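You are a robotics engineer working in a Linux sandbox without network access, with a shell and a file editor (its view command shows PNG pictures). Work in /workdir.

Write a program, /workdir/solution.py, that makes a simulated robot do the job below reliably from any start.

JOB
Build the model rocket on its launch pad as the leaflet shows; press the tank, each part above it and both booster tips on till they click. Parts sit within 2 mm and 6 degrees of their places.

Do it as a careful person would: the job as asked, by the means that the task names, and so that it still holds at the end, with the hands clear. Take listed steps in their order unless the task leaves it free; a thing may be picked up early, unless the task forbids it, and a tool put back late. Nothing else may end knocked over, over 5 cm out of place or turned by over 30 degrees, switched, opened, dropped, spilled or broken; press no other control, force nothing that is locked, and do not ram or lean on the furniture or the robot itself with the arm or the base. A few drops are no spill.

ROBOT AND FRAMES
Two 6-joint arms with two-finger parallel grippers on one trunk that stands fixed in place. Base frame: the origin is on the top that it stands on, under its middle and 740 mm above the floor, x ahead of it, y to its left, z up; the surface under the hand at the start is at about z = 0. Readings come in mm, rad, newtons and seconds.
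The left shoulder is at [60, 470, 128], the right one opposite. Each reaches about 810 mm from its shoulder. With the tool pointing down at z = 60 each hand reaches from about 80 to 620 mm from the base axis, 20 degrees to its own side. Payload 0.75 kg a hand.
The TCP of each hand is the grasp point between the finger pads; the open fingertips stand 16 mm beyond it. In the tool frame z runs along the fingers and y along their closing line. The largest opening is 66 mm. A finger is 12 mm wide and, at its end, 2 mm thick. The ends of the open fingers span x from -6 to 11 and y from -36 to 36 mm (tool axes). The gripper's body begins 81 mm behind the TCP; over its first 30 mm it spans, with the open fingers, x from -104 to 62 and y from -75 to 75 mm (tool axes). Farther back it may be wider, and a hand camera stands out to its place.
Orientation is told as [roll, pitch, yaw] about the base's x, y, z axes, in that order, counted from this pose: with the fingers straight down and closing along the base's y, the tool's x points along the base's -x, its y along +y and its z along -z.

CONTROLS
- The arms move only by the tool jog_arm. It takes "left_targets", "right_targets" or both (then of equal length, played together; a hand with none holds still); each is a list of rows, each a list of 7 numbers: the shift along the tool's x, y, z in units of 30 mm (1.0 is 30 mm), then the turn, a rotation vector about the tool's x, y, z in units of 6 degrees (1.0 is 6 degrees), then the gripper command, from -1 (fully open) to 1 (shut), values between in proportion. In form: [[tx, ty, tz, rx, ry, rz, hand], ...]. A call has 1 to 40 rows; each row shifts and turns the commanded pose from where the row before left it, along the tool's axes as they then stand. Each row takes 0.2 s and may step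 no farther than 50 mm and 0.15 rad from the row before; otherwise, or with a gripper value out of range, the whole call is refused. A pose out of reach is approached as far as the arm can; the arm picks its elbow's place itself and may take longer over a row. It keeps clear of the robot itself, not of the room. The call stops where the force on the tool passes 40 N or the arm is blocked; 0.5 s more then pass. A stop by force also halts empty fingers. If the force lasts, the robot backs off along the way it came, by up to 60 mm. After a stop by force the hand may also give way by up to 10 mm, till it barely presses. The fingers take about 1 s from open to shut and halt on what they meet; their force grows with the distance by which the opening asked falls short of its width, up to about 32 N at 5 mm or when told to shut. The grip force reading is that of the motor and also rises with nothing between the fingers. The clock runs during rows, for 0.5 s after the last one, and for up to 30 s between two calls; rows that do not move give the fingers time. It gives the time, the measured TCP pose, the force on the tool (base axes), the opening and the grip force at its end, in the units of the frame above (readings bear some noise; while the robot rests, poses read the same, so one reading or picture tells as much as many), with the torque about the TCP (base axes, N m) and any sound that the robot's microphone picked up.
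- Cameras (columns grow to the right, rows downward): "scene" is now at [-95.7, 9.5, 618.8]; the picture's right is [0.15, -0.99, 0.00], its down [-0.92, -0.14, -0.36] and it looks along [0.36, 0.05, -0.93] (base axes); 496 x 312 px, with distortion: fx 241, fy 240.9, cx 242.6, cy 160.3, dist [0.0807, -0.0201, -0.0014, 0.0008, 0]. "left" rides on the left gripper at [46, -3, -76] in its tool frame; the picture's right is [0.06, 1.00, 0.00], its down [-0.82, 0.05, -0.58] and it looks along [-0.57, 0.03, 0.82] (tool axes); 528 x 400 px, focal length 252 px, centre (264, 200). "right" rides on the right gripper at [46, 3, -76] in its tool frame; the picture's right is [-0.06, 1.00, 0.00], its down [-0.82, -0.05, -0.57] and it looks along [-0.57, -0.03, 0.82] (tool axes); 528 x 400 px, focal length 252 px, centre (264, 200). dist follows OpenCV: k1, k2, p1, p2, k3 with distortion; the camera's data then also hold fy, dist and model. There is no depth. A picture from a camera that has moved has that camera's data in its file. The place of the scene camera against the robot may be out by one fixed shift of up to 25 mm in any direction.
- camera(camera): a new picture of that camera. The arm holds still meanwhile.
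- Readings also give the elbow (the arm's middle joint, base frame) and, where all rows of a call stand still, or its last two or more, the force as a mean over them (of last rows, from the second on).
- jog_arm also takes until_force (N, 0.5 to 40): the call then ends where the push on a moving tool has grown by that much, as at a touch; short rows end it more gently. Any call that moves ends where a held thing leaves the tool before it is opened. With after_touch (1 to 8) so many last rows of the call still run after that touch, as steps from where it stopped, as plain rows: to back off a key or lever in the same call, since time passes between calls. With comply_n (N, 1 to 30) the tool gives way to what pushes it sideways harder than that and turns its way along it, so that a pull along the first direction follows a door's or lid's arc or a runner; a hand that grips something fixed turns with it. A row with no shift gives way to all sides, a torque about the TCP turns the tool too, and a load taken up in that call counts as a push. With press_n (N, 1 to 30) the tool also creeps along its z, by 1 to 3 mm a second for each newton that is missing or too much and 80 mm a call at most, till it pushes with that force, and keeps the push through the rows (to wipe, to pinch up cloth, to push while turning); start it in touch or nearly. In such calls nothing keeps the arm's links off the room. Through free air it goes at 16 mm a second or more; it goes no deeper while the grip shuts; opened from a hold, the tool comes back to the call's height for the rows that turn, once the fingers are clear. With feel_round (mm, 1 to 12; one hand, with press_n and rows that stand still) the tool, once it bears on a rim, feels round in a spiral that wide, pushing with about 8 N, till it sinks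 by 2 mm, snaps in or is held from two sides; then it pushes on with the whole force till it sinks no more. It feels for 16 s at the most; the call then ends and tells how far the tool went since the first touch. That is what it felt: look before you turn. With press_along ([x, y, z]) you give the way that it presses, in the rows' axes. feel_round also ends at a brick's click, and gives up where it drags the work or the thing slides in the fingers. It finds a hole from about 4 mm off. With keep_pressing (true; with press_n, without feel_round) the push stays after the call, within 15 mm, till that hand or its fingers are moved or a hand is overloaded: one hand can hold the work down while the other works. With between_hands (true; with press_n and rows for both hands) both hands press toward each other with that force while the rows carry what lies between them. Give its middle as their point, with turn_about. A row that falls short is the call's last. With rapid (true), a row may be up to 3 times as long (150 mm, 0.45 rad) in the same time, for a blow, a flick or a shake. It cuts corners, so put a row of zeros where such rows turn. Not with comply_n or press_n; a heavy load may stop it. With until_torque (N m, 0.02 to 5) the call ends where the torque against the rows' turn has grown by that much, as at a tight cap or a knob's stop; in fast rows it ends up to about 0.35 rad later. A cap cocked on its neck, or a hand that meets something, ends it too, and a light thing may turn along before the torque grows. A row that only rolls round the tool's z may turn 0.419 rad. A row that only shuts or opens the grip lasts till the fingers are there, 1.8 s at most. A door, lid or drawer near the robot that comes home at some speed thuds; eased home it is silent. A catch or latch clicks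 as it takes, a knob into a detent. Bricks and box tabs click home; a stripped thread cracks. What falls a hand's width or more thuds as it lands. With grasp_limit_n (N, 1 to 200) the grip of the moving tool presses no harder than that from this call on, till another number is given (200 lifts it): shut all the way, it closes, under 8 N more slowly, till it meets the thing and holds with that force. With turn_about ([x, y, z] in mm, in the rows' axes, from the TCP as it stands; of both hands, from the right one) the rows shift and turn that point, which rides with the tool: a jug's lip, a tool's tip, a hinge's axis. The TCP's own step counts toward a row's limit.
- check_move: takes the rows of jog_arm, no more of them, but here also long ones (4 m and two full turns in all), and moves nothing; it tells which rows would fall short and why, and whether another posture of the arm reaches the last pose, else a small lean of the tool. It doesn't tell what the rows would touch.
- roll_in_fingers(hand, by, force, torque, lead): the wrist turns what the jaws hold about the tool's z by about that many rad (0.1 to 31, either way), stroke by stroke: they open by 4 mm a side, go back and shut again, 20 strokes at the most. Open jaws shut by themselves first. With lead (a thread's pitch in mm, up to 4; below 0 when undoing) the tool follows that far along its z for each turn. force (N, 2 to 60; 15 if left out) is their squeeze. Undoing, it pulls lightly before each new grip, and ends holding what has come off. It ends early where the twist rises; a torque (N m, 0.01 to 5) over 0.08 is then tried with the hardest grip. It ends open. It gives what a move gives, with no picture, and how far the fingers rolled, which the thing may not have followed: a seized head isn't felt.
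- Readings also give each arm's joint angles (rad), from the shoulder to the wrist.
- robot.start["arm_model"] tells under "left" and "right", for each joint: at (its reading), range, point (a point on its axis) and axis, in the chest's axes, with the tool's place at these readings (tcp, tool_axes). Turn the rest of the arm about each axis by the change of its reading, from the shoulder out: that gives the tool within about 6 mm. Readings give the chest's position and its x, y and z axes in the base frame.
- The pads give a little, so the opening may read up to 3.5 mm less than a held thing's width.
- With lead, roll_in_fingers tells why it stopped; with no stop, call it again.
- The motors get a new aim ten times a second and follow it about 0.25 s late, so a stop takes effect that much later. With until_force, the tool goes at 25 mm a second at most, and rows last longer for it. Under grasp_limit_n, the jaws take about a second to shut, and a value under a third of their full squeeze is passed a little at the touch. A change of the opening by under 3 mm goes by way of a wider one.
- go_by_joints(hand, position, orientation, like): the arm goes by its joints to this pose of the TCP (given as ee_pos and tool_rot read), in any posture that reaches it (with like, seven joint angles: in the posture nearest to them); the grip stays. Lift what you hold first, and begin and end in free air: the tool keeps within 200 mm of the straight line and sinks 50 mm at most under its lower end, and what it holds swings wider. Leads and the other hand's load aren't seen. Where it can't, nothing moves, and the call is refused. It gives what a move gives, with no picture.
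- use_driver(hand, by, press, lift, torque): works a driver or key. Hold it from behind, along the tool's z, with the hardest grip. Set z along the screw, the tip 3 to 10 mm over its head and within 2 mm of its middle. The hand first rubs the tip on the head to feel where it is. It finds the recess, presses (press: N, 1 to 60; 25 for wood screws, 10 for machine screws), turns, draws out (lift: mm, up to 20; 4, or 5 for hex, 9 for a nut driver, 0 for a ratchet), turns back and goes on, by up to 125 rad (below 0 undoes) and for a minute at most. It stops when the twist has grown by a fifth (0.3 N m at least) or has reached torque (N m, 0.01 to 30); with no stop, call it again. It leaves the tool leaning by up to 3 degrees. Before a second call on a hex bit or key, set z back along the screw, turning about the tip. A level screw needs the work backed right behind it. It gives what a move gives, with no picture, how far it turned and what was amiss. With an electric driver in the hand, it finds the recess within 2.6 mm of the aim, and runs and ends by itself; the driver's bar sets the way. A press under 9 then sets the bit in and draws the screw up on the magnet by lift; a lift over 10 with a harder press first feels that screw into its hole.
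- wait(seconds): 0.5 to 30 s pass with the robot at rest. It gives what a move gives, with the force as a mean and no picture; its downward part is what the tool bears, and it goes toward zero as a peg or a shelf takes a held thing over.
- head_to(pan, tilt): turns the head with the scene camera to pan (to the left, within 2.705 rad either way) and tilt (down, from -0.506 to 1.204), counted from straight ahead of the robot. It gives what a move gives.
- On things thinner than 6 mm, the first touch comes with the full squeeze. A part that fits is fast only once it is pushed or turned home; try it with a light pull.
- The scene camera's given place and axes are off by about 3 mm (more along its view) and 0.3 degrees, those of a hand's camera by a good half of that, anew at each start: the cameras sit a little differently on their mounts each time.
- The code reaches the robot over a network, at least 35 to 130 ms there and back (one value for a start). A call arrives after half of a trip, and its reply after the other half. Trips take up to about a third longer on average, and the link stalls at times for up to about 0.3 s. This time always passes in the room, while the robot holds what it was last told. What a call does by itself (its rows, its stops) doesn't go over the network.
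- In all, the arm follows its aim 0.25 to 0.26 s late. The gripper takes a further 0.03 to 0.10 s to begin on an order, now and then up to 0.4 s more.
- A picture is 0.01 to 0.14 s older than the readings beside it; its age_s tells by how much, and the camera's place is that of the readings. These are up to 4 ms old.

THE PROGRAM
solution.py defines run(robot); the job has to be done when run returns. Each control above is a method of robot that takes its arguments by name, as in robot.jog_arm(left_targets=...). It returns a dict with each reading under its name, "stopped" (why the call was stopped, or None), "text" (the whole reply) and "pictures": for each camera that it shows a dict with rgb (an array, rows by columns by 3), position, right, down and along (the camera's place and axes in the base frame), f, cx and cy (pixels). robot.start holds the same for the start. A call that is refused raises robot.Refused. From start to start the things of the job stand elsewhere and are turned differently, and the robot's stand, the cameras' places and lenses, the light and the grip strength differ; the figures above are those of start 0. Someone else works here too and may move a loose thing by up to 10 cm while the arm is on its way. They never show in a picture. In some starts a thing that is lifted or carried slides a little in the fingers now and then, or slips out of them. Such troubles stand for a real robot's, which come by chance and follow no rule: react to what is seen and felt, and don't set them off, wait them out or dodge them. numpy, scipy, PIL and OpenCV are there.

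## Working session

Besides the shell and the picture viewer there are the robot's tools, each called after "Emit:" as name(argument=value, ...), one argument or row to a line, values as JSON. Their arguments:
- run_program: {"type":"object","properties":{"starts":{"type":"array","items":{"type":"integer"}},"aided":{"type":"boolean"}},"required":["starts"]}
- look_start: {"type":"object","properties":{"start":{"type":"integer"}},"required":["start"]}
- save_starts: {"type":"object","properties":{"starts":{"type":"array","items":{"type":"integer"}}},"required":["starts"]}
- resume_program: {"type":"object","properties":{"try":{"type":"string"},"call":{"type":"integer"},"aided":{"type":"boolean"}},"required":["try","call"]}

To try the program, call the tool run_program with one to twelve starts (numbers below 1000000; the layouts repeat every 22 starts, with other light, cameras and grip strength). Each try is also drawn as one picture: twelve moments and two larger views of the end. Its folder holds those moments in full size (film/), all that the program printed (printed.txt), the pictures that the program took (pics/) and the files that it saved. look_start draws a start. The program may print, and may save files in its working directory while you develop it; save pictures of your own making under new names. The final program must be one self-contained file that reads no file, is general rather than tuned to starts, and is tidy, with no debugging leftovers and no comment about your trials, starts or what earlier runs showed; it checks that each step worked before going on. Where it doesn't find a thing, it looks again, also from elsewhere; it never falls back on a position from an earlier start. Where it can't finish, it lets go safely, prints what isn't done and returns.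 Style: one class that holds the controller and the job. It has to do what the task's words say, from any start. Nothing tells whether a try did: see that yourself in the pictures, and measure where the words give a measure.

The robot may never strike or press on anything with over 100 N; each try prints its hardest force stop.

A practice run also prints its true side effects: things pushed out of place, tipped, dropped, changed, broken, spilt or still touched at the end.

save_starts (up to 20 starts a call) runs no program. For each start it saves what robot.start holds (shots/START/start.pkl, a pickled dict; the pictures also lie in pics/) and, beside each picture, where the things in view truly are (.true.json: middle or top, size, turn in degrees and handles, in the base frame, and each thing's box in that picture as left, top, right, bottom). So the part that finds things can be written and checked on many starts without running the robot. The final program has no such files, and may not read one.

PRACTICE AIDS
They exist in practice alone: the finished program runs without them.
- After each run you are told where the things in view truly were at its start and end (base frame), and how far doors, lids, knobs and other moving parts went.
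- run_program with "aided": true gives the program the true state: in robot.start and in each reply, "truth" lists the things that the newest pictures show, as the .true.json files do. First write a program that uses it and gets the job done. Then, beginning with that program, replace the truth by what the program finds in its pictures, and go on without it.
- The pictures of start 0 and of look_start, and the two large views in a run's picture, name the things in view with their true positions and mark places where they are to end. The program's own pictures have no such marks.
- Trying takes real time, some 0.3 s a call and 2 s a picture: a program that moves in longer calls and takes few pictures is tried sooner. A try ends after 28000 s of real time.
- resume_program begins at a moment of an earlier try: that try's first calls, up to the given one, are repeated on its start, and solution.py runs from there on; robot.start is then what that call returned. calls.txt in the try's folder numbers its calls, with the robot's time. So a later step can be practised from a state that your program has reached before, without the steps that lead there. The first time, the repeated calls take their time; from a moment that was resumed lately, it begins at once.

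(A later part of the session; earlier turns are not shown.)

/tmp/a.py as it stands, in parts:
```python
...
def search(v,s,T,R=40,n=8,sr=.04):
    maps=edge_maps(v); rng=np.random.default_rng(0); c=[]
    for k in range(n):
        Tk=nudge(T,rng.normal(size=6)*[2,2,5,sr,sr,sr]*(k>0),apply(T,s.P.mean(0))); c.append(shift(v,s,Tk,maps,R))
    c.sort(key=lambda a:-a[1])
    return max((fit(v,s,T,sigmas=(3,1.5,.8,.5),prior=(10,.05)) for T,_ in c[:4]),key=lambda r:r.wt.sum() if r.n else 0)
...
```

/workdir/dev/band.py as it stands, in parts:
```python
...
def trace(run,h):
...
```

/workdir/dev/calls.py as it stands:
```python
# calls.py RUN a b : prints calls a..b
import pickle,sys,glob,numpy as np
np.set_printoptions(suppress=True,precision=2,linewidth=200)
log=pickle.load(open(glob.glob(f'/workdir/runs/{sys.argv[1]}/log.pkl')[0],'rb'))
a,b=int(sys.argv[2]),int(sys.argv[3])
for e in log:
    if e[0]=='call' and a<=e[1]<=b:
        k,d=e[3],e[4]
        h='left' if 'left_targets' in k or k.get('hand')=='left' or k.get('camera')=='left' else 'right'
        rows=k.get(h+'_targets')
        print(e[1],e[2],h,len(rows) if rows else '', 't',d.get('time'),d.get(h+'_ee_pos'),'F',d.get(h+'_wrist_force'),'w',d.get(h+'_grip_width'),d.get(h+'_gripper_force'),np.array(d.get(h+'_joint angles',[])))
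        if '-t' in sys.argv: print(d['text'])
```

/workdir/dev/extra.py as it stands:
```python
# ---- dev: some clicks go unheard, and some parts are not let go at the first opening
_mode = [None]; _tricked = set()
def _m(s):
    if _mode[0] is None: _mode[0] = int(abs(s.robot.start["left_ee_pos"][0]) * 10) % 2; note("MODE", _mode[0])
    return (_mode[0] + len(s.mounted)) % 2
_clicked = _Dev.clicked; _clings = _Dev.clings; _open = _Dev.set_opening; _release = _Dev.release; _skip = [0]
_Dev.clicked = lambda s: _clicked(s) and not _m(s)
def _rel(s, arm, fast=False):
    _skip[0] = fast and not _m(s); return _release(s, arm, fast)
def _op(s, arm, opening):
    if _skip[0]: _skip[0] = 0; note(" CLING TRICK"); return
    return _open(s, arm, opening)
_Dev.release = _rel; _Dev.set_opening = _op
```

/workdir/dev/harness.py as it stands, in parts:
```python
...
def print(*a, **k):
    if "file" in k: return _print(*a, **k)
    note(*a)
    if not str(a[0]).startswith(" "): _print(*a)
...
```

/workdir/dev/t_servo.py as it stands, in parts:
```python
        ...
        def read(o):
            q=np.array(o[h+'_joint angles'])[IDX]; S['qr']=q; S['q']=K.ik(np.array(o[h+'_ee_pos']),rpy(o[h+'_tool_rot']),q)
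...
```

```bash
cd /workdir; ls runs/030_start35 | head -30; ls -la runs/030_start35/log.pkl; wc -l solution.py; awk -F'[][ ]' '$2>=372 && $2<=472' runs/030_start35/trace.txt | sed 's/ t[0-9]*\]/]/' | cut -c1-170
```

```text
calls.txt
film.png
log.pkl
printed.txt
solution.py
state_101.pkl
state_137.pkl
state_173.pkl
state_209.pkl
state_219.pkl
state_290.pkl
state_3.pkl
state_327.pkl
state_364.pkl
state_403.pkl
state_471.pkl
state_515.pkl
state_52.pkl
state_584.pkl
trace.txt
-rw-r--r-- 1 agent agent 31070661 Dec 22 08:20 runs/030_start35/log.pkl
1950 solution.py
[374]   locate l tip True [320.1 217.6  15.1] tilt 0 az -0 yaw -0 moved 0.8 inn [-0.5  1.   0.7 -0.1  0.1 -0.3] 0.90/40/1.00 best 0.90 0.3s
[375]   settle 2.5 1 [ 0.3 -1.1  1.5] bias [ 0.  1.  3. -1. -2.  4.]
[376]   settle 1.5 1 [-0.4  0.2 -0.6] bias [ 1.  1.  1. -2. -1.  5.]
[377]   locate l tip True [320.2 217.6  15.1] tilt 0 az -0 yaw -0 moved 0.0 inn [-0.   0.1  0.   0.1  0.1 -0.1] 0.90/41/1.00 best 0.90 0.3s
[383]   grip tip True w 25.5 hold [-0.7 -0.4 -1.1] axis [-0.2 -0.3] chg [-0.1 -0.   0.2] [-0.2  0.1 -0. ] 0.88/21/1.00 0.89/21/1.00
[383]   locate l pad True [236.7  45.1  71.7] tilt 0 az -0 yaw -35 moved 0.1 inn [-0.   0.1 -0.9  0.  -0.  -0.1] 0.79/450/0.91 best 0.79 0.6s
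[385]   settle 1.5 1 [ 0.1 -0.2 -1. ] bias [ 0. -0. -2. -1.  2. -1.]
[386]   grip tip True w 25.5 hold [-0.6 -0.4 -1.2] axis [-0.3 -0.2] chg [ 0.1  0.  -0.1] [ 0.1  0.1 -0. ] 0.86/21/1.00 0.87/21/1.00
[386]   locate l pad True [236.7  45.   71.7] tilt 0 az -0 yaw -35 moved 0.1 inn [-0.   0.1 -0.3  0.2  0.2  0.1] 0.69/189/1.00 best 0.69 0.4s
[386]  enter tip [0. 0. 0.]
[387]   settle 0.8 1 [-0.6 -0.3  0.2] bias [ 0. -1. -1. -0.  1.  1.]
[388]   ins tip 0 [-0.5 -0.5  9.8] [-0.1  0.1 -0.1] [1.8, -4.1, 3.7]
[389]   ins tip 0 [-0.4 -0.7  7.2] [-0.1  0.1 -0.2] [3.5, -8.8, 4.2]
[390]   ins tip 0 [-0.3 -0.6  7. ] [-0.1  0.1 -0.2] [2.8, -6.9, 3.6]
[391]   ins tip 0 [ 0.6 -0.7  4.8] [-0.2 -0.2  0.2] [5.7, -14.3, 6.5]
[392]   ins tip 6 [ 0.6 -0.5  4. ] [-0.3 -0.3  0.2] [5.6, -13.2, 7.7]
[393]   ins tip 10 [-0.1  0.6  4.1] [-0.  -0.1  0.2] [1.4, -1.1, 4.8]
[394]   ins tip 14 [0.3 0.7 1.8] [-0.  -0.2  0.2] [1.3, -3.3, 7.6]
[395] ! jog_arm None ['heard: snap']
[395]   ins tip 18 [-0.4  1.1  0.3] [ 0.3 -0.   0.2] [-1.2, 1.3, 8.9]
[397]   ins tip 0 [-0.6  1.1  0.2] [0.3 0.1 0.2] [3.1, -7.6, 1.4]
[397]  click tip True 0.2
[397]  CLING TRICK
[399]   settle 1.5 2 [-0.   0.2 -0.2] bias [ 1.  1. -5.  0.  3.  1.]
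[400]   clings tip False w 25.5 rise 11.0 0.63/16/1.00 0.69/16/1.00 [ 4.9 -2.9  0.7] [-0.4  1.1 10.7]
[403] ==== step 9 tip cpu 88
[406] plan tip left cost 1.9 at [ 240. -134.    0.] lean 20  1.4s
[409]   locate l tip True [ 240.6 -135.8   14.9] tilt 0 az -0 yaw 0 moved 1.6 inn [ 0.5 -1.6 -0.   0.  -0.   0. ] 0.86/40/1.00 best 0.86 0.3s
[413]   locate l tip True [ 240.8 -135.9   14.9] tilt 0 az -0 yaw -0 moved 0.1 inn [ 0.1  0.2 -0.7 -0.   0.  -0.1] 0.87/41/1.00 best 0.87 0.3s
[414]   settle 2.5 1 [ 1.  -0.9  1.1] bias [-0. -2.  6. -0. -3.  0.]
[415]   settle 1.5 1 [-0.4  0.2 -1. ] bias [ 1.  1. -1. -2.  5.  1.]
[416]   locate l tip True [ 240.8 -136.1   14.9] tilt 0 az -0 yaw 0 moved 0.2 inn [ 0.1 -0.2  0.3  0.1  0.   0.1] 0.86/41/1.00 best 0.86 0.3s
[422]   grip tip True w 25.7 hold [-1.3 -0.4 -1. ] axis [-19.9  -0.1] chg [0.1 0.  0.6] [-0.2  0.1  0.4] 0.87/23/1.00 0.87/23/1.00
[422]   locate l pad True [236.8  44.2  74. ] tilt 0 az -0 yaw -34 moved 0.7 inn [ 0.7 -2.2 -0.2  0.3 -0.1  1.3] 0.79/508/0.94 best 0.79 0.7s
[424]   settle 1.5 1 [-0.6 -1.3  1.7] bias [-0.  2.  1.  3.  2. -6.]
[425]   grip tip True w 25.7 hold [-1.3 -0.4 -0.9] axis [-19.7   0.1] chg [0.  0.  0.1] [ 0.1 -0.1 -0.2] 0.84/22/0.99 0.84/22/0.99
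[425]   locate l pad True [236.8  44.2  74.1] tilt 0 az -0 yaw -34 moved 0.0 inn [-0.3  1.   0.7  0.2  0.2 -0. ] 0.74/415/0.97 best 0.74 0.6s
[425]  enter tip [0. 0. 0.]
[429]   settle 0.8 4 [-0.2 -0.8  1.8] bias [ 4. 13.  7. -3.  7.  1.]
[430]   ins tip 0 [-0.3 -0.5 11.7] [-0.1  0.1  0.2] [-1.5, 0.5, 11.7]
[431]   ins tip 0 [ 0.1 -0.7 11.2] [-0.2  0.1  0.1] [-3.1, 0.5, 13.8]
[432]   ins tip 0 [ 0.1 -0.8 10.8] [-0.4 -0.  -0. ] [-2.0, -0.6, 16.9]
[433]   ins tip 0 [ 0.1 -0.8 10.7] [-0.5 -0.2 -0.2] [-2.8, 0.4, 18.4]
[434]   ins tip 6 [-0.4  0.5 10.4] [-0.2 -0.1 -0.1] [-1.3, 2.1, 8.9]
[435]   ins tip 10 [-0.9  2.2 10.1] [ 0.3 -0.1 -0.1] [-0.5, -0.6, 12.0]
[436]   ins tip 0 [-2.2  6.7  3.8] [ 1.9  0.4 -0.1] [-1.9, 2.3, -2.1]
[436]  click tip False 3.8
[437]   grip tip True w 25.3 hold [-1.1 -0.4  1. ] axis [-3.  -0.1] chg [-3.   0.1  2.5] [ -0.2 -17.1   0.1] 0.61/16/0.99 0.80/19/1.00
[437]   ins tip 0 [0.2 4.  2.3] [-10.9 -10.9  -0.3] [-1.9, 2.3, -2.1]
[441]   settle 1.2 3 [ 0.   1.  -1.1] bias [ 1.  3. -2. -1.  1.  3.]
[443]   ins tip 6 [-0.7  1.   1.5] [0.3 0.2 0. ] [1.3, -3.5, 4.3]
[444]   ins tip 10 [-0.8  1.3  1.3] [0.4 0.2 0. ] [0.3, -0.4, 8.3]
[445]   ins tip 14 [-0.8  1.4  0.6] [0.4 0.2 0. ] [2.0, -4.9, 12.1]
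[446]   ins tip 18 [-2.7  2.4 -0.5] [0.7 0.6 0.1] [0.1, -1.3, 16.3]
[447]   ins tip 23 [-2.5  2.7 -1.9] [0.9 0.6 0. ] [-0.4, 0.8, 17.7]
[448]   ins tip 28 [-2.5  3.5 -1.8] [1.  0.6 0. ] [-1.5, 1.9, 20.7]
[449]   ins tip 33 [-2.5  3.7 -1.9] [1.  0.6 0. ] [-2.1, 3.0, 25.1]
[450]   ins tip 0 [-2.9  3.8 -1.9] [ 1.1  0.7 -0.1] [0.3, -1.0, 1.2]
[450]  click tip False -1.9
[451]   grip tip True w 25.5 hold [ 0.5 -0.3  0.2] axis [ 4.2 -0.3] chg [-0.8  0.1  0.2] [-0.2 -7.2 -0. ] 0.64/16/1.00 0.83/20/1.00
[451]   ins tip 0 [-2.2  3.2 -2.1] [-4.3 -4.2 -0. ] [0.3, -1.0, 1.2]
[454]   settle 1.2 2 [ 0.4  1.  -0.5] bias [-1.  3. -5. -0. -2. -3.]
[456]   ins tip 6 [ 1.3  0.9 -2. ] [ 0.2 -0.   0.4] [1.4, -2.9, 5.3]
[457]   ins tip 10 [ 1.4  1.  -2.1] [ 0.2 -0.   0.4] [-0.3, -1.8, 8.2]
[458]   ins tip 14 [ 1.4  1.3 -2.3] [ 0.4 -0.   0.4] [-0.3, 0.8, 11.8]
[459]   ins tip 18 [ 1.7  1.6 -2.7] [ 0.4 -0.1  0.6] [1.6, -0.9, 16.5]
[460]   ins tip 23 [ 1.7  2.  -2.9] [ 0.5 -0.   0.7] [0.2, 0.0, 21.9]
[461]   ins tip 28 [ 1.8  2.2 -3. ] [ 0.5 -0.1  0.8] [-0.4, 2.7, 22.5]
[462]   ins tip 33 [ 1.9  2.3 -3.1] [ 0.5 -0.1  0.8] [-2.8, 5.2, 27.2]
[463]   ins tip 0 [ 1.6  2.2 -2.9] [ 0.6 -0.   0.9] [-3.0, 6.3, -4.1]
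[463]  click tip False -2.9
[464]   grip tip True w 25.7 hold [ 2.2  0.3 -4.9] axis [11.  -0.1] chg [ 0.9  0.6 -5.1] [ 0.1 -6.8  0.1] 0.71/16/1.00 0.77/20/1.00
[466]   settle 1.5 1 [-0.3 -0.4  0.3] bias [-1.  2. -3. -0. -4.  0.]
[467]   clings tip False w 40.8 rise 11.3 0.85/35/1.00 0.48/24/1.00 [-1.4 -1.1 -0.3] [-2.7  0.2 11. ]
[471]   locate l pad True [236.8  44.3  74.1] tilt 0 az -0 yaw -36 moved 0.1 inn [-0.3  0.7  0.8 -0.1 -0.2 -2. ] 0.78/591/0.98 best 0.78 0.9s
[471]   locate l tip True [203.   69.5 135. ] tilt 1 az -0 yaw 24 moved 2.8 inn [-1.2  1.8  2.4  0.4  0.7 -0. ] 0.83/38/1.00 best 0.83 0.1s
[471] No click was heard from the tip, but it was pressed hard and sits on its seat.
[471]  inspect tip [-1.1  1.6  2.1  0.4  0.6  0. ]
[471] ==== step 10 adapter cpu 99
```

```bash
cd /workdir/dev; python show.py 030_start35 422 425 437 451 464 471; awk -F'[][ ]' '$2>=328 && $2<=365' ../runs/030_start35/trace.txt | grep "plan\|slide\|inspect"; awk -F'[][ ]' '$2>=290 && $2<=328' ../runs/030_start35/trace.txt | grep "plan\|slide\|inspect";  awk -F'[][ ]' '$2>=536 && $2<=584' ../runs/030_start35/trace.txt | sed 's/ t[0-9]*\]/]/' | cut -c1-150
```

```text
[330 t462] plan booster left cost 3.0 at [170. 241.   0.] lean 0  1.9s
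[359 t502]  slide booster True 3.2
[364 t507]  inspect booster [ 0.6  0.7  0.3  0.4 -0.4 -0. ]
[290 t394]  inspect tank [ 0.  -0.   0.2  0.2 -0.1 -0.1]
[293 t400] plan booster left cost 1.5 at [266. 234.   0.] lean 0  6.5s
[322 t448]  slide booster True 1.1
[327 t453]  inspect booster [ 0.5 -0.3 -0.3 -0.1 -0.1 -0. ]
[536]   settle 1.5 1 [0.7 1.2 1.8] bias [-0. -1.  4.  0. -0.  0.]
[537]   grip upper stage True w 36.5 hold [ 0.3 -1.2 -0.3] axis [-19.8   0. ] chg [ 0. -0.  0.] [ 0.   0.  -0.1] 0.82/103/0.98 0.82/103/0.98
[537]   locate r pad True [236.2  45.6  82.8] tilt 0 az -0 yaw -37 moved 0.1 inn [-0.6  0.2 -0.2 -0.   0.4  0.3] 0.74/318/0.99 best 0.74 0.5s
[537]  enter upper stage [0. 0. 0.]
[538]   settle 0.8 1 [-0.6  0.3  1.2] bias [-1.  1.  4.  1.  1. -2.]
[539]   ins upper stage 0 [-0.5  0.1  9.3] [ 0.1  0.  -0.1] [-0.8, 2.9, 1.4]
[540]   ins upper stage 0 [-0.5  0.3  7.9] [ 0.   0.1 -0.1] [-2.5, -4.6, 0.4]
[541]   ins upper stage 0 [0.1 0.5 7.4] [ 0.  -0.1  0.4] [-0.7, 1.2, 1.5]
[542]   ins upper stage 0 [ 0.1 -0.7  2.3] [-0.2  0.1 -0. ] [5.2, 14.7, 3.3]
[543] ! jog_arm None ['heard: snap']
[543]   ins upper stage 6 [-0.5 -0.4  0.4] [-0.1  0.2  0. ] [3.1, 11.9, 9.6]
[544]   ins upper stage 10 [-0.8 -1.3  0.5] [-0.3  0.3 -0. ] [3.1, 8.1, 9.2]
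[545]   ins upper stage 14 [-1.  -1.6  0.2] [-0.4  0.3 -0.1] [0.3, 4.4, 10.6]
[546]   ins upper stage 18 [-0.9 -2.  -0. ] [-0.5  0.3 -0.1] [0.8, 3.5, 14.6]
[547]   ins upper stage 23 [-1.1 -2.  -0.1] [-0.5  0.4 -0.1] [2.9, 10.3, 21.6]
[548]   ins upper stage 28 [-1.8 -2.6 -0.5] [-0.6  0.6 -0. ] [-0.2, 2.4, 23.2]
[549]   ins upper stage 33 [-1.8 -4.2 -8.9] [-1.8  1.  -0.1] [2.2, 7.0, 23.8]
[550]   ins upper stage 0 [-1.6 -4.  -8.9] [-1.6  1.  -0.1] [0.5, 3.7, 0.1]
[550]  click upper stage False -8.9
[551]   grip upper stage True w 36.2 hold [ -1.2  -1.2 -10. ] axis [-16.3   0. ] chg [-2.7 -0.1 -9.3] [ 0.  -3.6 -0. ] 0.52/61/1.00 0.84/107/0.99 0.84
[551]   ins upper stage 0 [-1.6 -4.4  0.7] [ 1.7 -0.4 -0. ] [0.5, 3.7, 0.1]
[554]   settle 1.2 2 [ 0.7 -0.7 -1.6] bias [-0. -0. -1.  3. -0. -1.]
[556]   ins upper stage 6 [-0.4  0.6 -0.9] [ 0.   0.2 -0.1] [2.0, 5.4, 6.6]
[557]   ins upper stage 10 [-0.6 -0.2 -0.9] [-0.2  0.4 -0.1] [-0.3, -1.0, 5.6]
[558]   ins upper stage 14 [-0.6 -0.2 -0.9] [-0.2  0.4 -0.1] [-0.8, -2.9, 9.7]
[559]   ins upper stage 18 [-0.8 -0.6 -1. ] [-0.2  0.5  0. ] [-1.5, -5.7, 11.6]
[560]   ins upper stage 23 [-1.5 -1.3 -1. ] [-0.3  0.7 -0. ] [-2.2, -7.2, 15.0]
[561]   ins upper stage 28 [-1.4 -1.3 -2.2] [-0.3  0.7 -0.1] [2.1, 5.6, 23.9]
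[562]   ins upper stage 33 [-1.7 -2.  -9.3] [-1.2  1.1 -0.1] [5.0, 11.6, 28.3]
[563]   ins upper stage 0 [-1.4 -1.7 -9.2] [-1.1  1.  -0.2] [0.7, -0.6, 0.3]
[563]  click upper stage False -9.2
[564]   grip upper stage True w 36.4 hold [ -0.8  -1.2 -10. ] axis [-13.8   0.4] chg [-1.6 -0.1 -9.8] [ 0.3 -2.6 -0.4] 0.47/54/1.00 0.83/110/1.00 0.83
[564]   ins upper stage 0 [-1.6 -2.7  0.6] [ 1.1 -0.3  0.1] [0.7, -0.6, 0.3]
[565] ! jog_arm None ['heard: pop']
[567]   settle 1.2 2 [-0.3  0.  -0.4] bias [-2.  2. -7.  4.  4. -1.]
[568] ! jog_arm None ['heard: snap']
[569]   ins upper stage 6 [ 0.1  0.1 -0. ] [-0.1  0.1 -0.1] [-1.0, -3.9, 2.2]
[570]   ins upper stage 10 [ 0.1  0.1 -0. ] [-0.1  0.1 -0.1] [2.3, 6.6, 11.0]
[571]   ins upper stage 14 [ 0.1 -0.1  0. ] [-0.1  0.1 -0.1] [0.3, 1.7, 11.1]
[572]   ins upper stage 18 [ 0.  -0.1  0. ] [-0.1  0.1 -0.1] [0.2, -2.3, 13.1]
[573]   ins upper stage 23 [ 0.1 -0.2  0. ] [-0.1  0.2 -0.2] [-0.5, -2.8, 16.7]
[574]   ins upper stage 28 [-0.2 -0.5 -0. ] [-0.2  0.3 -0.2] [-2.0, -5.3, 21.3]
[575]   ins upper stage 33 [-0.8 -1.2 -0.2] [-0.3  0.5 -0.2] [-1.3, -4.4, 24.5]
[576]   ins upper stage 0 [-1.  -0.6 -8.6] [-1.1  0.8 -0.3] [4.1, 16.1, 1.7]
[576]  click upper stage False -8.6
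[577]   grip upper stage True w 36.6 hold [-0.2 -1.1 -9.2] axis [-12.    0.8] chg [-0.8  0.  -9. ] [ 0.3 -1.8 -0.3] 0.45/53/1.00 0.83/116/1.00 0.83/11
[579]   settle 1.5 1 [ 0.5 -0.1 -0.6] bias [-1.  2. -7.  4.  4. -1.]
[580]   clings upper stage False w 51.8 rise 10.4 0.83/132/1.00 0.48/70/0.55 [1.2 1.7 0. ] [ 1.2  2.2 10. ]
[584]   locate r pad True [236.5  45.8  82.8] tilt 0 az -0 yaw -36 moved 0.4 inn [ 0.3 -0.2  0.6 -0.1  0.   0.8] 0.74/445/0.98 best 0.74 0.9s
[584]   locate r upper stage True [236.4  45.6 180.8] tilt 0 az 0 yaw -6 moved 0.1 inn [-0.1 -0.1  0.  -0.2  0.1 -0. ] 0.86/121/1.00 best 0.86 0.2s
[584] No click was heard from the upper stage, but it was pressed hard and sits on its seat.
[584]  inspect upper stage [-0.1 -0.1  0.  -0.2  0.1 -0. ]
[584] ==== step 12 nose cpu 121
```

View /workdir/pics/show.png

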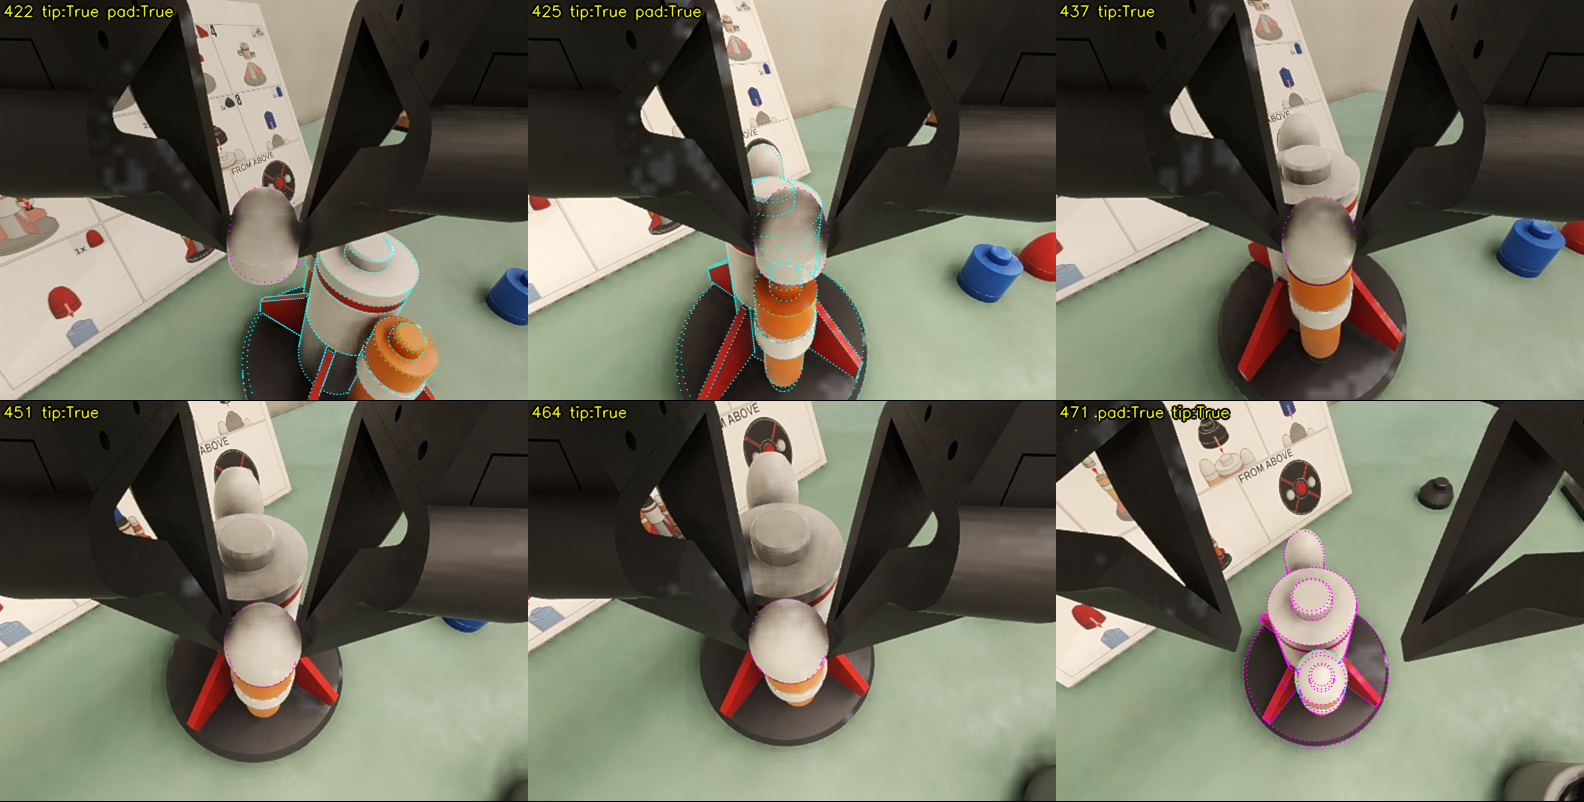

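```bash
cd /workdir/dev; grep -n "^RING" ../src/*.py; cat > t_rim.py <<'EOF'
import glob,re,numpy as np
n=0
for run in sorted(glob.glob('/workdir/runs/0[123]*_*')):
    if run.split('/')[-1]<'014': continue
    try: L=open(run+'/trace.txt').read().split('\n')
    except Exception: continue
    seen=0
    for i,l in enumerate(L):
        if 'enter tip' in l:
            seen+=1
            if seen>3: break
            n+=1; j=i+1; hs=[]; fz=[]
            while j<len(L) and 'click tip' not in L[j] and 'Setback' not in L[j]:
                m=re.search(r'ins tip (\d+) \[(.*?)\] \[.*?\] \[(.*?)\]',L[j])
                if m: hs.append((int(m[1]),float(m[2].split()[2]),float(m[3].split(',')[2])))
                j+=1
            free=[h for h in hs[:-1] if h[0]==0]
            fin=float(L[j].split()[-1]) if 'click tip' in L[j] else 99
            if free and (max(h[2] for h in free)>10 or free[-1][1]>8 or abs(fin)>2.5): print(run[-11:],L[i][:6],L[i+1].split('settle')[-1][:26],[(h[1],h[2]) for h in free],L[j].split('click tip')[-1])
print(n)
EOF
python t_rim.py | cut -c1-210; awk -F'[][ ]' '$2>=388 && $2<=428' ../runs/023_start35/trace.txt | sed 's/ t[0-9]*\]/]/' | cut -c1-140 | head -32
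```

```text
../src/b_shapes.py:6:RING = 40.6                              # from the tank's axis to that of a booster
/014_start2 [334 t  0.8 4 [-0.3  0.7 -1.2] bi [(11.3, 1.9), (10.8, 3.0), (9.3, 3.3), (8.1, 5.9), (8.0, 6.2)]  False 8.3
/014_start2 [349 t  0.8 2 [-0.  -0.1 -0.6] bi [(11.0, 3.5), (11.6, -2.3), (9.3, 2.5), (9.1, -3.9), (8.2, 6.1)]  True 2.2
/014_start4 [323 t  0.8 4 [0.1 0.4 0.6] bias  [(8.2, 2.7), (8.0, 2.9), (6.6, 2.2), (4.4, 2.9)]  True -5.3
015_start17 [390 t  0.8 5 [ 1.3  1.5 -1.7] bi [(12.8, 2.7), (10.1, 2.7), (9.0, 3.7), (6.6, -2.9), (8.8, 3.5)]  True 4.4
015_start18 [493 t  0.8 4 [ 0.1 -0.6  1.2] bi [(12.0, 10.1), (10.8, 12.5), (10.8, 10.2), (10.4, 9.9), (10.2, 15.6)]  True -2.0
015_start22 [335 t  0.8 3 [-0.4  0.2 -0.8] bi [(9.7, 1.8), (7.1, -2.0), (5.7, 2.1), (5.0, 2.7)]  True -8.6
017_start32 [398 t  0.8 2 [ 0.3 -0.3 -1.2] bi [(9.7, 2.9), (8.9, 3.0), (6.7, 8.0), (6.7, 6.2)]  True 2.6
021_start58 [410 t  0.8 2 [-0.  -0.1 -0.1] bi [(10.3, 2.0), (8.2, 2.7), (6.2, 4.2), (4.9, 3.3)]  True -6.1
021_start59 [392 t  0.8 1 [-0.6 -0.2 -1. ] bi [(8.0, 2.5), (5.5, -3.4), (5.3, -3.0), (5.1, 3.5)]  True -6.4
021_start70 [516 t  0.8 5 [ 0.5 -0.6  0.7] bi [(12.5, 0.3), (9.0, 2.7), (7.4, 4.5), (5.9, 6.9)]  True -4.2
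022_start56 [423 t  0.8 1 [-0.8 -0.1  0.3] bi [(9.8, 3.6), (7.6, 4.1), (6.6, 2.3), (2.9, 4.7)]  True -5.2
023_start35 [390 t  0.8 3 [-0.2 -0.7 -1.2] bi [(12.2, 1.3), (11.5, 4.2), (6.7, -0.8), (7.7, -1.9), (9.7, 2.6), (6.7, 3.9)]  False -6.7
023_start55 [396 t  0.8 1 [ 0.2 -0.2  0.7] bi [(9.3, 2.0), (7.2, -0.8), (5.3, 4.9), (5.1, 5.2)]  True -2.7
023_start62 [343 t  0.8 1 [ 0.4 -0.3  0.3] bi [(10.1, 1.1), (8.1, 2.4), (6.4, 3.3), (5.0, 1.5)]  True -2.6
024_start35 [389 t  0.8 5 [-0.4  0.6  1.6] bi [(9.2, 4.2), (8.9, 4.8), (4.8, 4.1), (4.7, 2.4)]  True -10.5
026_start92 [452 t  0.8 4 [0.7 0.  1.4] bias  [(11.1, 10.8), (11.0, 11.2), (9.0, 10.6), (4.8, 8.5), (4.4, 5.2), (4.3, 6.4)]  True -1.3
30_start102 [443 t  0.8 1 [-0.2 -0.3 -0.8] bi [(8.9, -2.6), (8.9, -2.1), (5.3, 5.2), (5.7, -2.6), (6.0, 0.4), (5.7, 2.7)]  False -3.3
030_start35 [425 t  0.8 4 [-0.2 -0.8  1.8] bi [(11.7, 11.7), (11.2, 13.8), (10.8, 16.9), (10.7, 18.4)]  False 3.8
030_start60 [412 t  0.8 1 [-0.1 -0.3  1. ] bi [(10.5, 2.3), (7.8, 4.5), (7.2, 3.4), (6.2, 4.0)]  False -4.4
146
[389]   settle 1.5 2 [0.3 0.8 0. ] bias [-1.  0.  6. -1. -1.  1.]
[390]   grip tip True w 25.7 hold [-1.3 -1.2  9.4] axis [16.   0.1] chg [ 0.2 -0.  -0.6] [0.  0.1 0.1] 0.74/39/1.00 0.74/37/1.00
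[390]   locate r pad True [238.5  47.8  73.9] tilt 0 az -0 yaw -35 moved 0.1 inn [ 0.1 -0.2  0.2 -0.1 -0.1 -0.2] 0.82/328/1.00 best 0.82 0.3
[390]  enter tip [0. 0. 0.]
[393]   settle 0.8 3 [-0.2 -0.7 -1.2] bias [ 0. -1. -2.  0.  0.  0.]
[394]   ins tip 0 [ 0.2  1.  12.2] [ 0.4 -0.1  0.1] [8.1, 15.0, 1.3]
[395]   ins tip 0 [ 0.6  1.2 11.5] [ 0.4 -0.3  0. ] [2.8, 5.1, 4.2]
[396]   ins tip 0 [-1.6 -1.9  6.7] [-0.8  0.4  0.3] [-3.4, -7.0, -0.8]
[397]   ins tip 0 [-1.1 -0.7  7.7] [-0.3  0.2  0.2] [4.8, 10.2, -1.9]
[398]   ins tip 0 [0.1 0.8 9.7] [ 0.4 -0.2 -0. ] [7.2, 15.0, 2.6]
[399]   ins tip 0 [-0.2  0.8  6.7] [ 0.2  0.  -0. ] [0.4, 2.8, 3.9]
[401]   ins tip 10 [-1.8 -3.5  2.2] [-1.1  0.6  0.3] [0.9, 0.8, 3.1]
[402]   ins tip 14 [-1.  -4.4 -1.1] [-1.7  0.4  0.3] [-0.9, -1.4, 4.7]
[403]   ins tip 18 [ 0.3 -5.7 -1.4] [-1.9  0.7  0.1] [-2.3, -5.3, 6.3]
[404]   ins tip 23 [ 0.9 -5.6 -2.5] [-1.8  0.6  0. ] [2.5, 2.5, 13.0]
[405]   ins tip 28 [ 2.  -7.  -6.4] [-2.2  0.6 -0.2] [5.0, 6.9, 17.3]
[406]   ins tip 33 [ 3.3 -8.3 -7.7] [-2.5  0.5 -0.3] [2.4, 1.9, 18.7]
[407]   ins tip 0 [ 3.1 -9.6 -6.7] [-2.9  0.6 -0.1] [3.7, 5.6, 0.6]
[407]  click tip False -6.7
[410]   settle 1.5 1 [1.  0.1 2.4] bias [ 0. -0.  5.  2. -4.  0.]
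[411]   grip tip True w 25.7 hold [ 1.9 -1.1  0.9] axis [16.2 -0.6] chg [ 3.1  0.3 -8.5] [-0.5 -0.2 -0.8] 0.53/27/1.00 0.67/36/1.00 0.63/29/
[411]   locate r pad True [238.6  47.7  73.9] tilt 0 az -0 yaw -36 moved 0.1 inn [ 0.  -0.4  0.5 -0.2 -0.  -1. ] 0.81/330/1.00 best 0.81 0.2
[411]  enter tip [0. 0. 0.]
[414]   settle 0.8 3 [-0.  -0.1 -0.7] bias [-1.  3. -1. -1. -3.  1.]
[415]   ins tip 0 [ 0.7  1.5 11.3] [ 0.2 -0.1 -0. ] [7.5, 14.8, 2.1]
[416]   ins tip 0 [0.5 0.5 9. ] [ 0.2 -0.1 -0.2] [8.0, 15.6, 0.6]
[417]   ins tip 0 [ 1.2 -1.   7.7] [-0.1 -0.2 -0. ] [-1.4, -2.2, 0.2]
[418]   ins tip 0 [0.5 0.4 6.2] [ 0.2 -0.1  0.1] [1.0, 2.3, 4.9]
[419]   ins tip 0 [0.6 0.2 4.4] [ 0.2 -0.1 -0.1] [1.2, -0.4, 4.5]
[421]   ins tip 10 [ 0.6 -1.3  3.3] [-0.3 -0.1 -0. ] [1.1, 2.8, 7.4]
[422]   ins tip 14 [ 1.4 -2.8  2.4] [-0.5 -0.1 -0.1] [0.1, -1.3, 9.6]
[423]   ins tip 18 [ 2.7 -3.7  1.2] [-0.8 -0.2 -0.3] [2.1, 0.4, 13.5]
```

```bash
cd /workdir/dev; python calls.py 030_start35 549 570 | cut -c1-130; python show.py 030_start35 551 564 577 580; grep -h "heard" ../runs/0*/trace.txt | sed 's/.*heard/heard/' | sort | uniq -c
```

```text
549 jog_arm right 2 t 741.4 [236.7, 49.1, 174.4] F [2.2, 7.0, 23.8] w 36.8 23.2 [ 1.26  0.47  0.    1.11 -0.07  1.26  0.08]
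550 jog_arm right 2 t 742.5 [236.9, 49.2, 174.4] F [0.5, 3.7, 0.1] w 36.2 24.1 [ 1.26  0.47  0.    1.11 -0.07  1.25  0.08]
551 camera right  t None None F None w None None []
552 jog_arm right 2 t 745.1 [236.5, 48.2, 174.3] F [-1.7, -0.7, -1.1] w 52.1 0.1 [ 1.26  0.47  0.    1.11 -0.07  1.26  0.08]
553 jog_arm right 2 t 746.1 [239.1, 50.9, 181.3] F [-5.0, -16.0, -4.4] w 52.1 0.0 [ 1.26  0.51  0.    1.02 -0.07  1.35  0.08]
554 jog_arm right 2 t 747.2 [238.9, 51.9, 182.4] F [-2.6, -9.7, -5.2] w 52.1 0.1 [ 1.26  0.51  0.    1.01 -0.07  1.35  0.07]
555 jog_arm right 2 t 748.4 [237.8, 52.5, 182.1] F [-3.6, -9.8, -2.0] w 36.5 24.2 [ 1.26  0.51  0.    1.01 -0.07  1.35  0.07]
556 jog_arm right 2 t 749.4 [237.9, 53.1, 182.4] F [2.0, 5.4, 6.6] w 36.3 23.8 [ 1.26  0.51  0.    1.01 -0.07  1.35  0.07]
557 jog_arm right 2 t 750.5 [237.7, 52.4, 182.3] F [-0.3, -1.0, 5.6] w 36.3 24.3 [ 1.26  0.51  0.    1.01 -0.07  1.35  0.07]
558 jog_arm right 2 t 751.5 [237.7, 52.4, 182.3] F [-0.8, -2.9, 9.7] w 36.3 24.0 [ 1.26  0.51  0.    1.01 -0.07  1.35  0.07]
559 jog_arm right 2 t 752.6 [237.6, 52.0, 182.2] F [-1.5, -5.7, 11.6] w 36.4 23.8 [ 1.26  0.51  0.    1.01 -0.06  1.35  0.07]
560 jog_arm right 2 t 753.6 [237.0, 51.4, 182.2] F [-2.2, -7.2, 15.0] w 36.4 23.7 [ 1.26  0.51  0.    1.01 -0.06  1.36  0.07]
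561 jog_arm right 2 t 754.6 [237.1, 51.4, 181.0] F [2.1, 5.6, 23.9] w 36.4 24.0 [ 1.26  0.51  0.    1.01 -0.06  1.35  0.07]
562 jog_arm right 2 t 755.7 [237.0, 51.1, 173.7] F [5.0, 11.6, 28.3] w 36.5 24.1 [ 1.26  0.52  0.    1.02 -0.06  1.36  0.07]
563 jog_arm right 2 t 756.7 [237.3, 51.3, 173.8] F [0.7, -0.6, 0.3] w 36.4 24.2 [ 1.26  0.52  0.    1.02 -0.06  1.35  0.07]
564 camera right  t None None F None w None None []
565 jog_arm right 2 t 759.5 [236.1, 51.6, 174.2] F [-0.5, -2.7, -2.0] w 51.4 0.1 [ 1.26  0.52  0.    1.02 -0.06  1.36  0.07]
566 jog_arm right 2 t 760.5 [237.3, 52.4, 183.0] F [-5.3, -15.9, -4.1] w 51.4 0.1 [ 1.26  0.55  0.    0.94 -0.06  1.42  0.07]
567 jog_arm right 2 t 761.5 [238.2, 52.8, 183.2] F [-5.7, -16.1, -6.2] w 51.4 0.1 [ 1.26  0.55  0.    0.93 -0.06  1.43  0.08]
568 jog_arm right 2 t 762.9 [238.7, 53.0, 183.0] F [-5.5, -16.1, 0.2] w 36.4 24.0 [ 1.26  0.56  0.    0.93 -0.06  1.43  0.08]
569 jog_arm right 2 t 764.0 [238.7, 52.9, 182.9] F [-1.0, -3.9, 2.2] w 36.4 23.5 [ 1.26  0.56  0.    0.93 -0.06  1.43  0.08]
570 jog_arm right 2 t 765.0 [238.7, 52.9, 182.9] F [2.3, 6.6, 11.0] w 36.4 23.9 [ 1.26  0.56  0.    0.93 -0.06  1.43  0.08]
      2 heard from the adapter, but it was pressed hard and sits on its seat.
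      2 heard from the nose, but it was pressed hard and sits on its seat.
      2 heard from the tank, but it was pressed hard and sits on its seat.
      4 heard from the tip, but it was pressed hard and sits on its seat.
      2 heard from the upper stage, but it was pressed hard and sits on its seat.
      1 heard: pop']
    439 heard: snap']
      4 heard: thud']
```

View /workdir/pics/show.png

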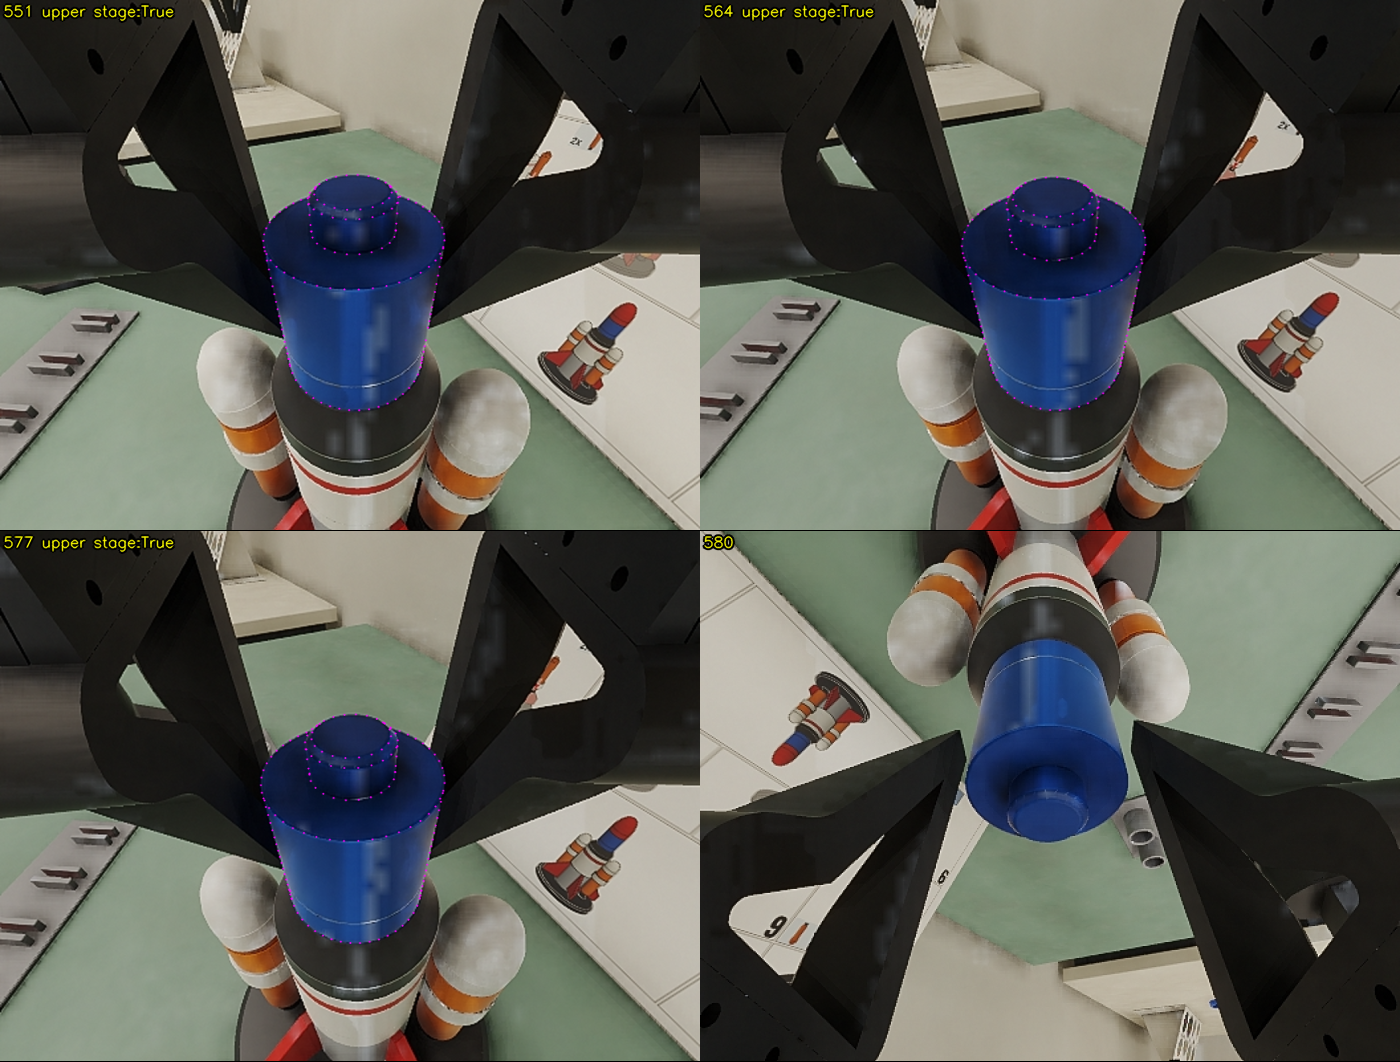

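```bash
cd /workdir/dev; ls -la ../runs/023_start35/log.pkl; grep "grip tip" ../runs/023_start35/trace.txt | head -9 | cut -c1-120; python show.py 023_start35 390 411 431 453 476 499 -raw
```

```text
[349 t456]   grip tip True w 25.6 hold [-0.1 -0.4  0.2] axis [-0.8  0.2] chg [0.2 0.  0.5] [0.  0.8 0. ] 0.78/26/1.00 0.
[352 t459]   grip tip True w 25.6 hold [-0.  -0.3 -0. ] axis [-0.7  0.1] chg [ 0.1  0.1 -0.2] [-0. -0.  0.] 0.82/28/1.00
[386 t502]   grip tip True w 25.7 hold [-1.5 -1.2 10. ] axis [16.2  0. ] chg [-2.9 -0.1  8.9] [ 0.1 -6.4  0.2] 0.71/29/1
[390 t506]   grip tip True w 25.7 hold [-1.3 -1.2  9.4] axis [16.   0.1] chg [ 0.2 -0.  -0.6] [0.  0.1 0.1] 0.74/39/1.00
[411 t528]   grip tip True w 25.7 hold [ 1.9 -1.1  0.9] axis [16.2 -0.6] chg [ 3.1  0.3 -8.5] [-0.5 -0.2 -0.8] 0.53/27/1
[432 t549]   grip tip True w 25.6 hold [ 1.7 -1.1  1.7] axis [16.1 -0.5] chg [-0.2 -0.   0.8] [0.1 0.1 0.1] 0.70/38/1.00
[454 t571]   grip tip True w 25.6 hold [ 1.6 -1.1  1.8] axis [16.  -0.6] chg [-0.  -0.   0.1] [-0.  0. -0.] 0.73/38/1.00
[478 t596]   grip tip True w 25.6 hold [ 2. -1.  1.] axis [15.1 -0.7] chg [ 0.5  0.2 -0.8] [-0.1  1.  -0.2] 0.70/37/1.00
[499 t617]   grip tip True w 25.6 hold [ 1.7 -1.1  1.4] axis [16.2 -0.7] chg [-0.4 -0.1  0.3] [ 0.  -1.2  0.1] 0.70/37/1ls: cannot access '../runs/023_start35/log.pkl': No such file or directory
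Traceback (most recent call last):
  File "/workdir/dev/show.py", line 15, in <module>
    ims=[];labs=[]; run=sys.argv[1]; log=load(run)
                                         ~~~~^^^^^
  File "/workdir/dev/show.py", line 4, in load
    return pickle.load(open(glob.glob(f'/workdir/runs/{run}*/log.pkl')[0],'rb'))
                            ~~~~~~~~~~~~~~~~~~~~~~~~~~~~~~~~~~~~~~~~~~^^^
IndexError: list index out of range
```

```bash
cd /workdir; ls; ls dev src old; wc -l src/*; cat dev/build.sh
```

```text
dev
old
pics
runs
shots
solution.py
src
start0
dev:
aims.py
band.py
band2.py
band3.py
base0.py
build.sh
calib.py
calls.py
colstats.py
ed.py
errmodel.py
extra.py
extra_cycles.py
extra_drop.py
extra_fins.py
extra_weak.py
fake.py
gather.py
guard.py
guard_fit.py
guard_fit2.py
guard_fit3.py
harness.py
kin0.py
layouts.py
mk_grips.py
mk_tips.py
padfits.pkl
parts0.py
probe_guard.py
scan.py
sheet.py
show.py
t_cover.py
t_cover2.py
t_fall.py
t_fin.py
t_fit.py
t_grip.py
t_grip_show.py
t_guard.py
t_held.py
t_leanstat.py
t_loc.py
t_one.py
t_plan.py
t_release.py
t_replay.py
t_rim.py
t_scene.py
t_scenes.py
t_servo.py
t_sight.py
t_slides.py
t_snaps.py
t_spot.py
t_swing.py
t_tip.py
util.py
vis0.py

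old:
src_012
src_014
src_015
src_017
src_019
src_020
src_021
src_023
src_026

src:
a_geometry.py
b_shapes.py
c_vision.py
d_colour.py
e_kinematics.py
f_tables.py
g_class1.py
g_class2.py
g_class3.py
g_class4.py
   81 src/a_geometry.py
  249 src/b_shapes.py
  191 src/c_vision.py
  119 src/d_colour.py
   91 src/e_kinematics.py
  188 src/f_tables.py
  224 src/g_class1.py
  258 src/g_class2.py
  103 src/g_class3.py
  314 src/g_class4.py
 1818 total
#!/bin/bash
# usage: build.sh final | dev [run call]
cd /workdir
cat src/*.py > solution.py
if [ "$1" != final ]; then
  if [ -n "$2" ]; then echo "RESUME = ('$2', $3)" >> solution.py; else echo "RESUME = None" >> solution.py; fi
  cat dev/harness.py >> solution.py
  [ -f dev/extra.py ] && cat dev/extra.py >> solution.py
fi
python -c "import ast;ast.parse(open('solution.py').read())" && wc -l solution.py
```

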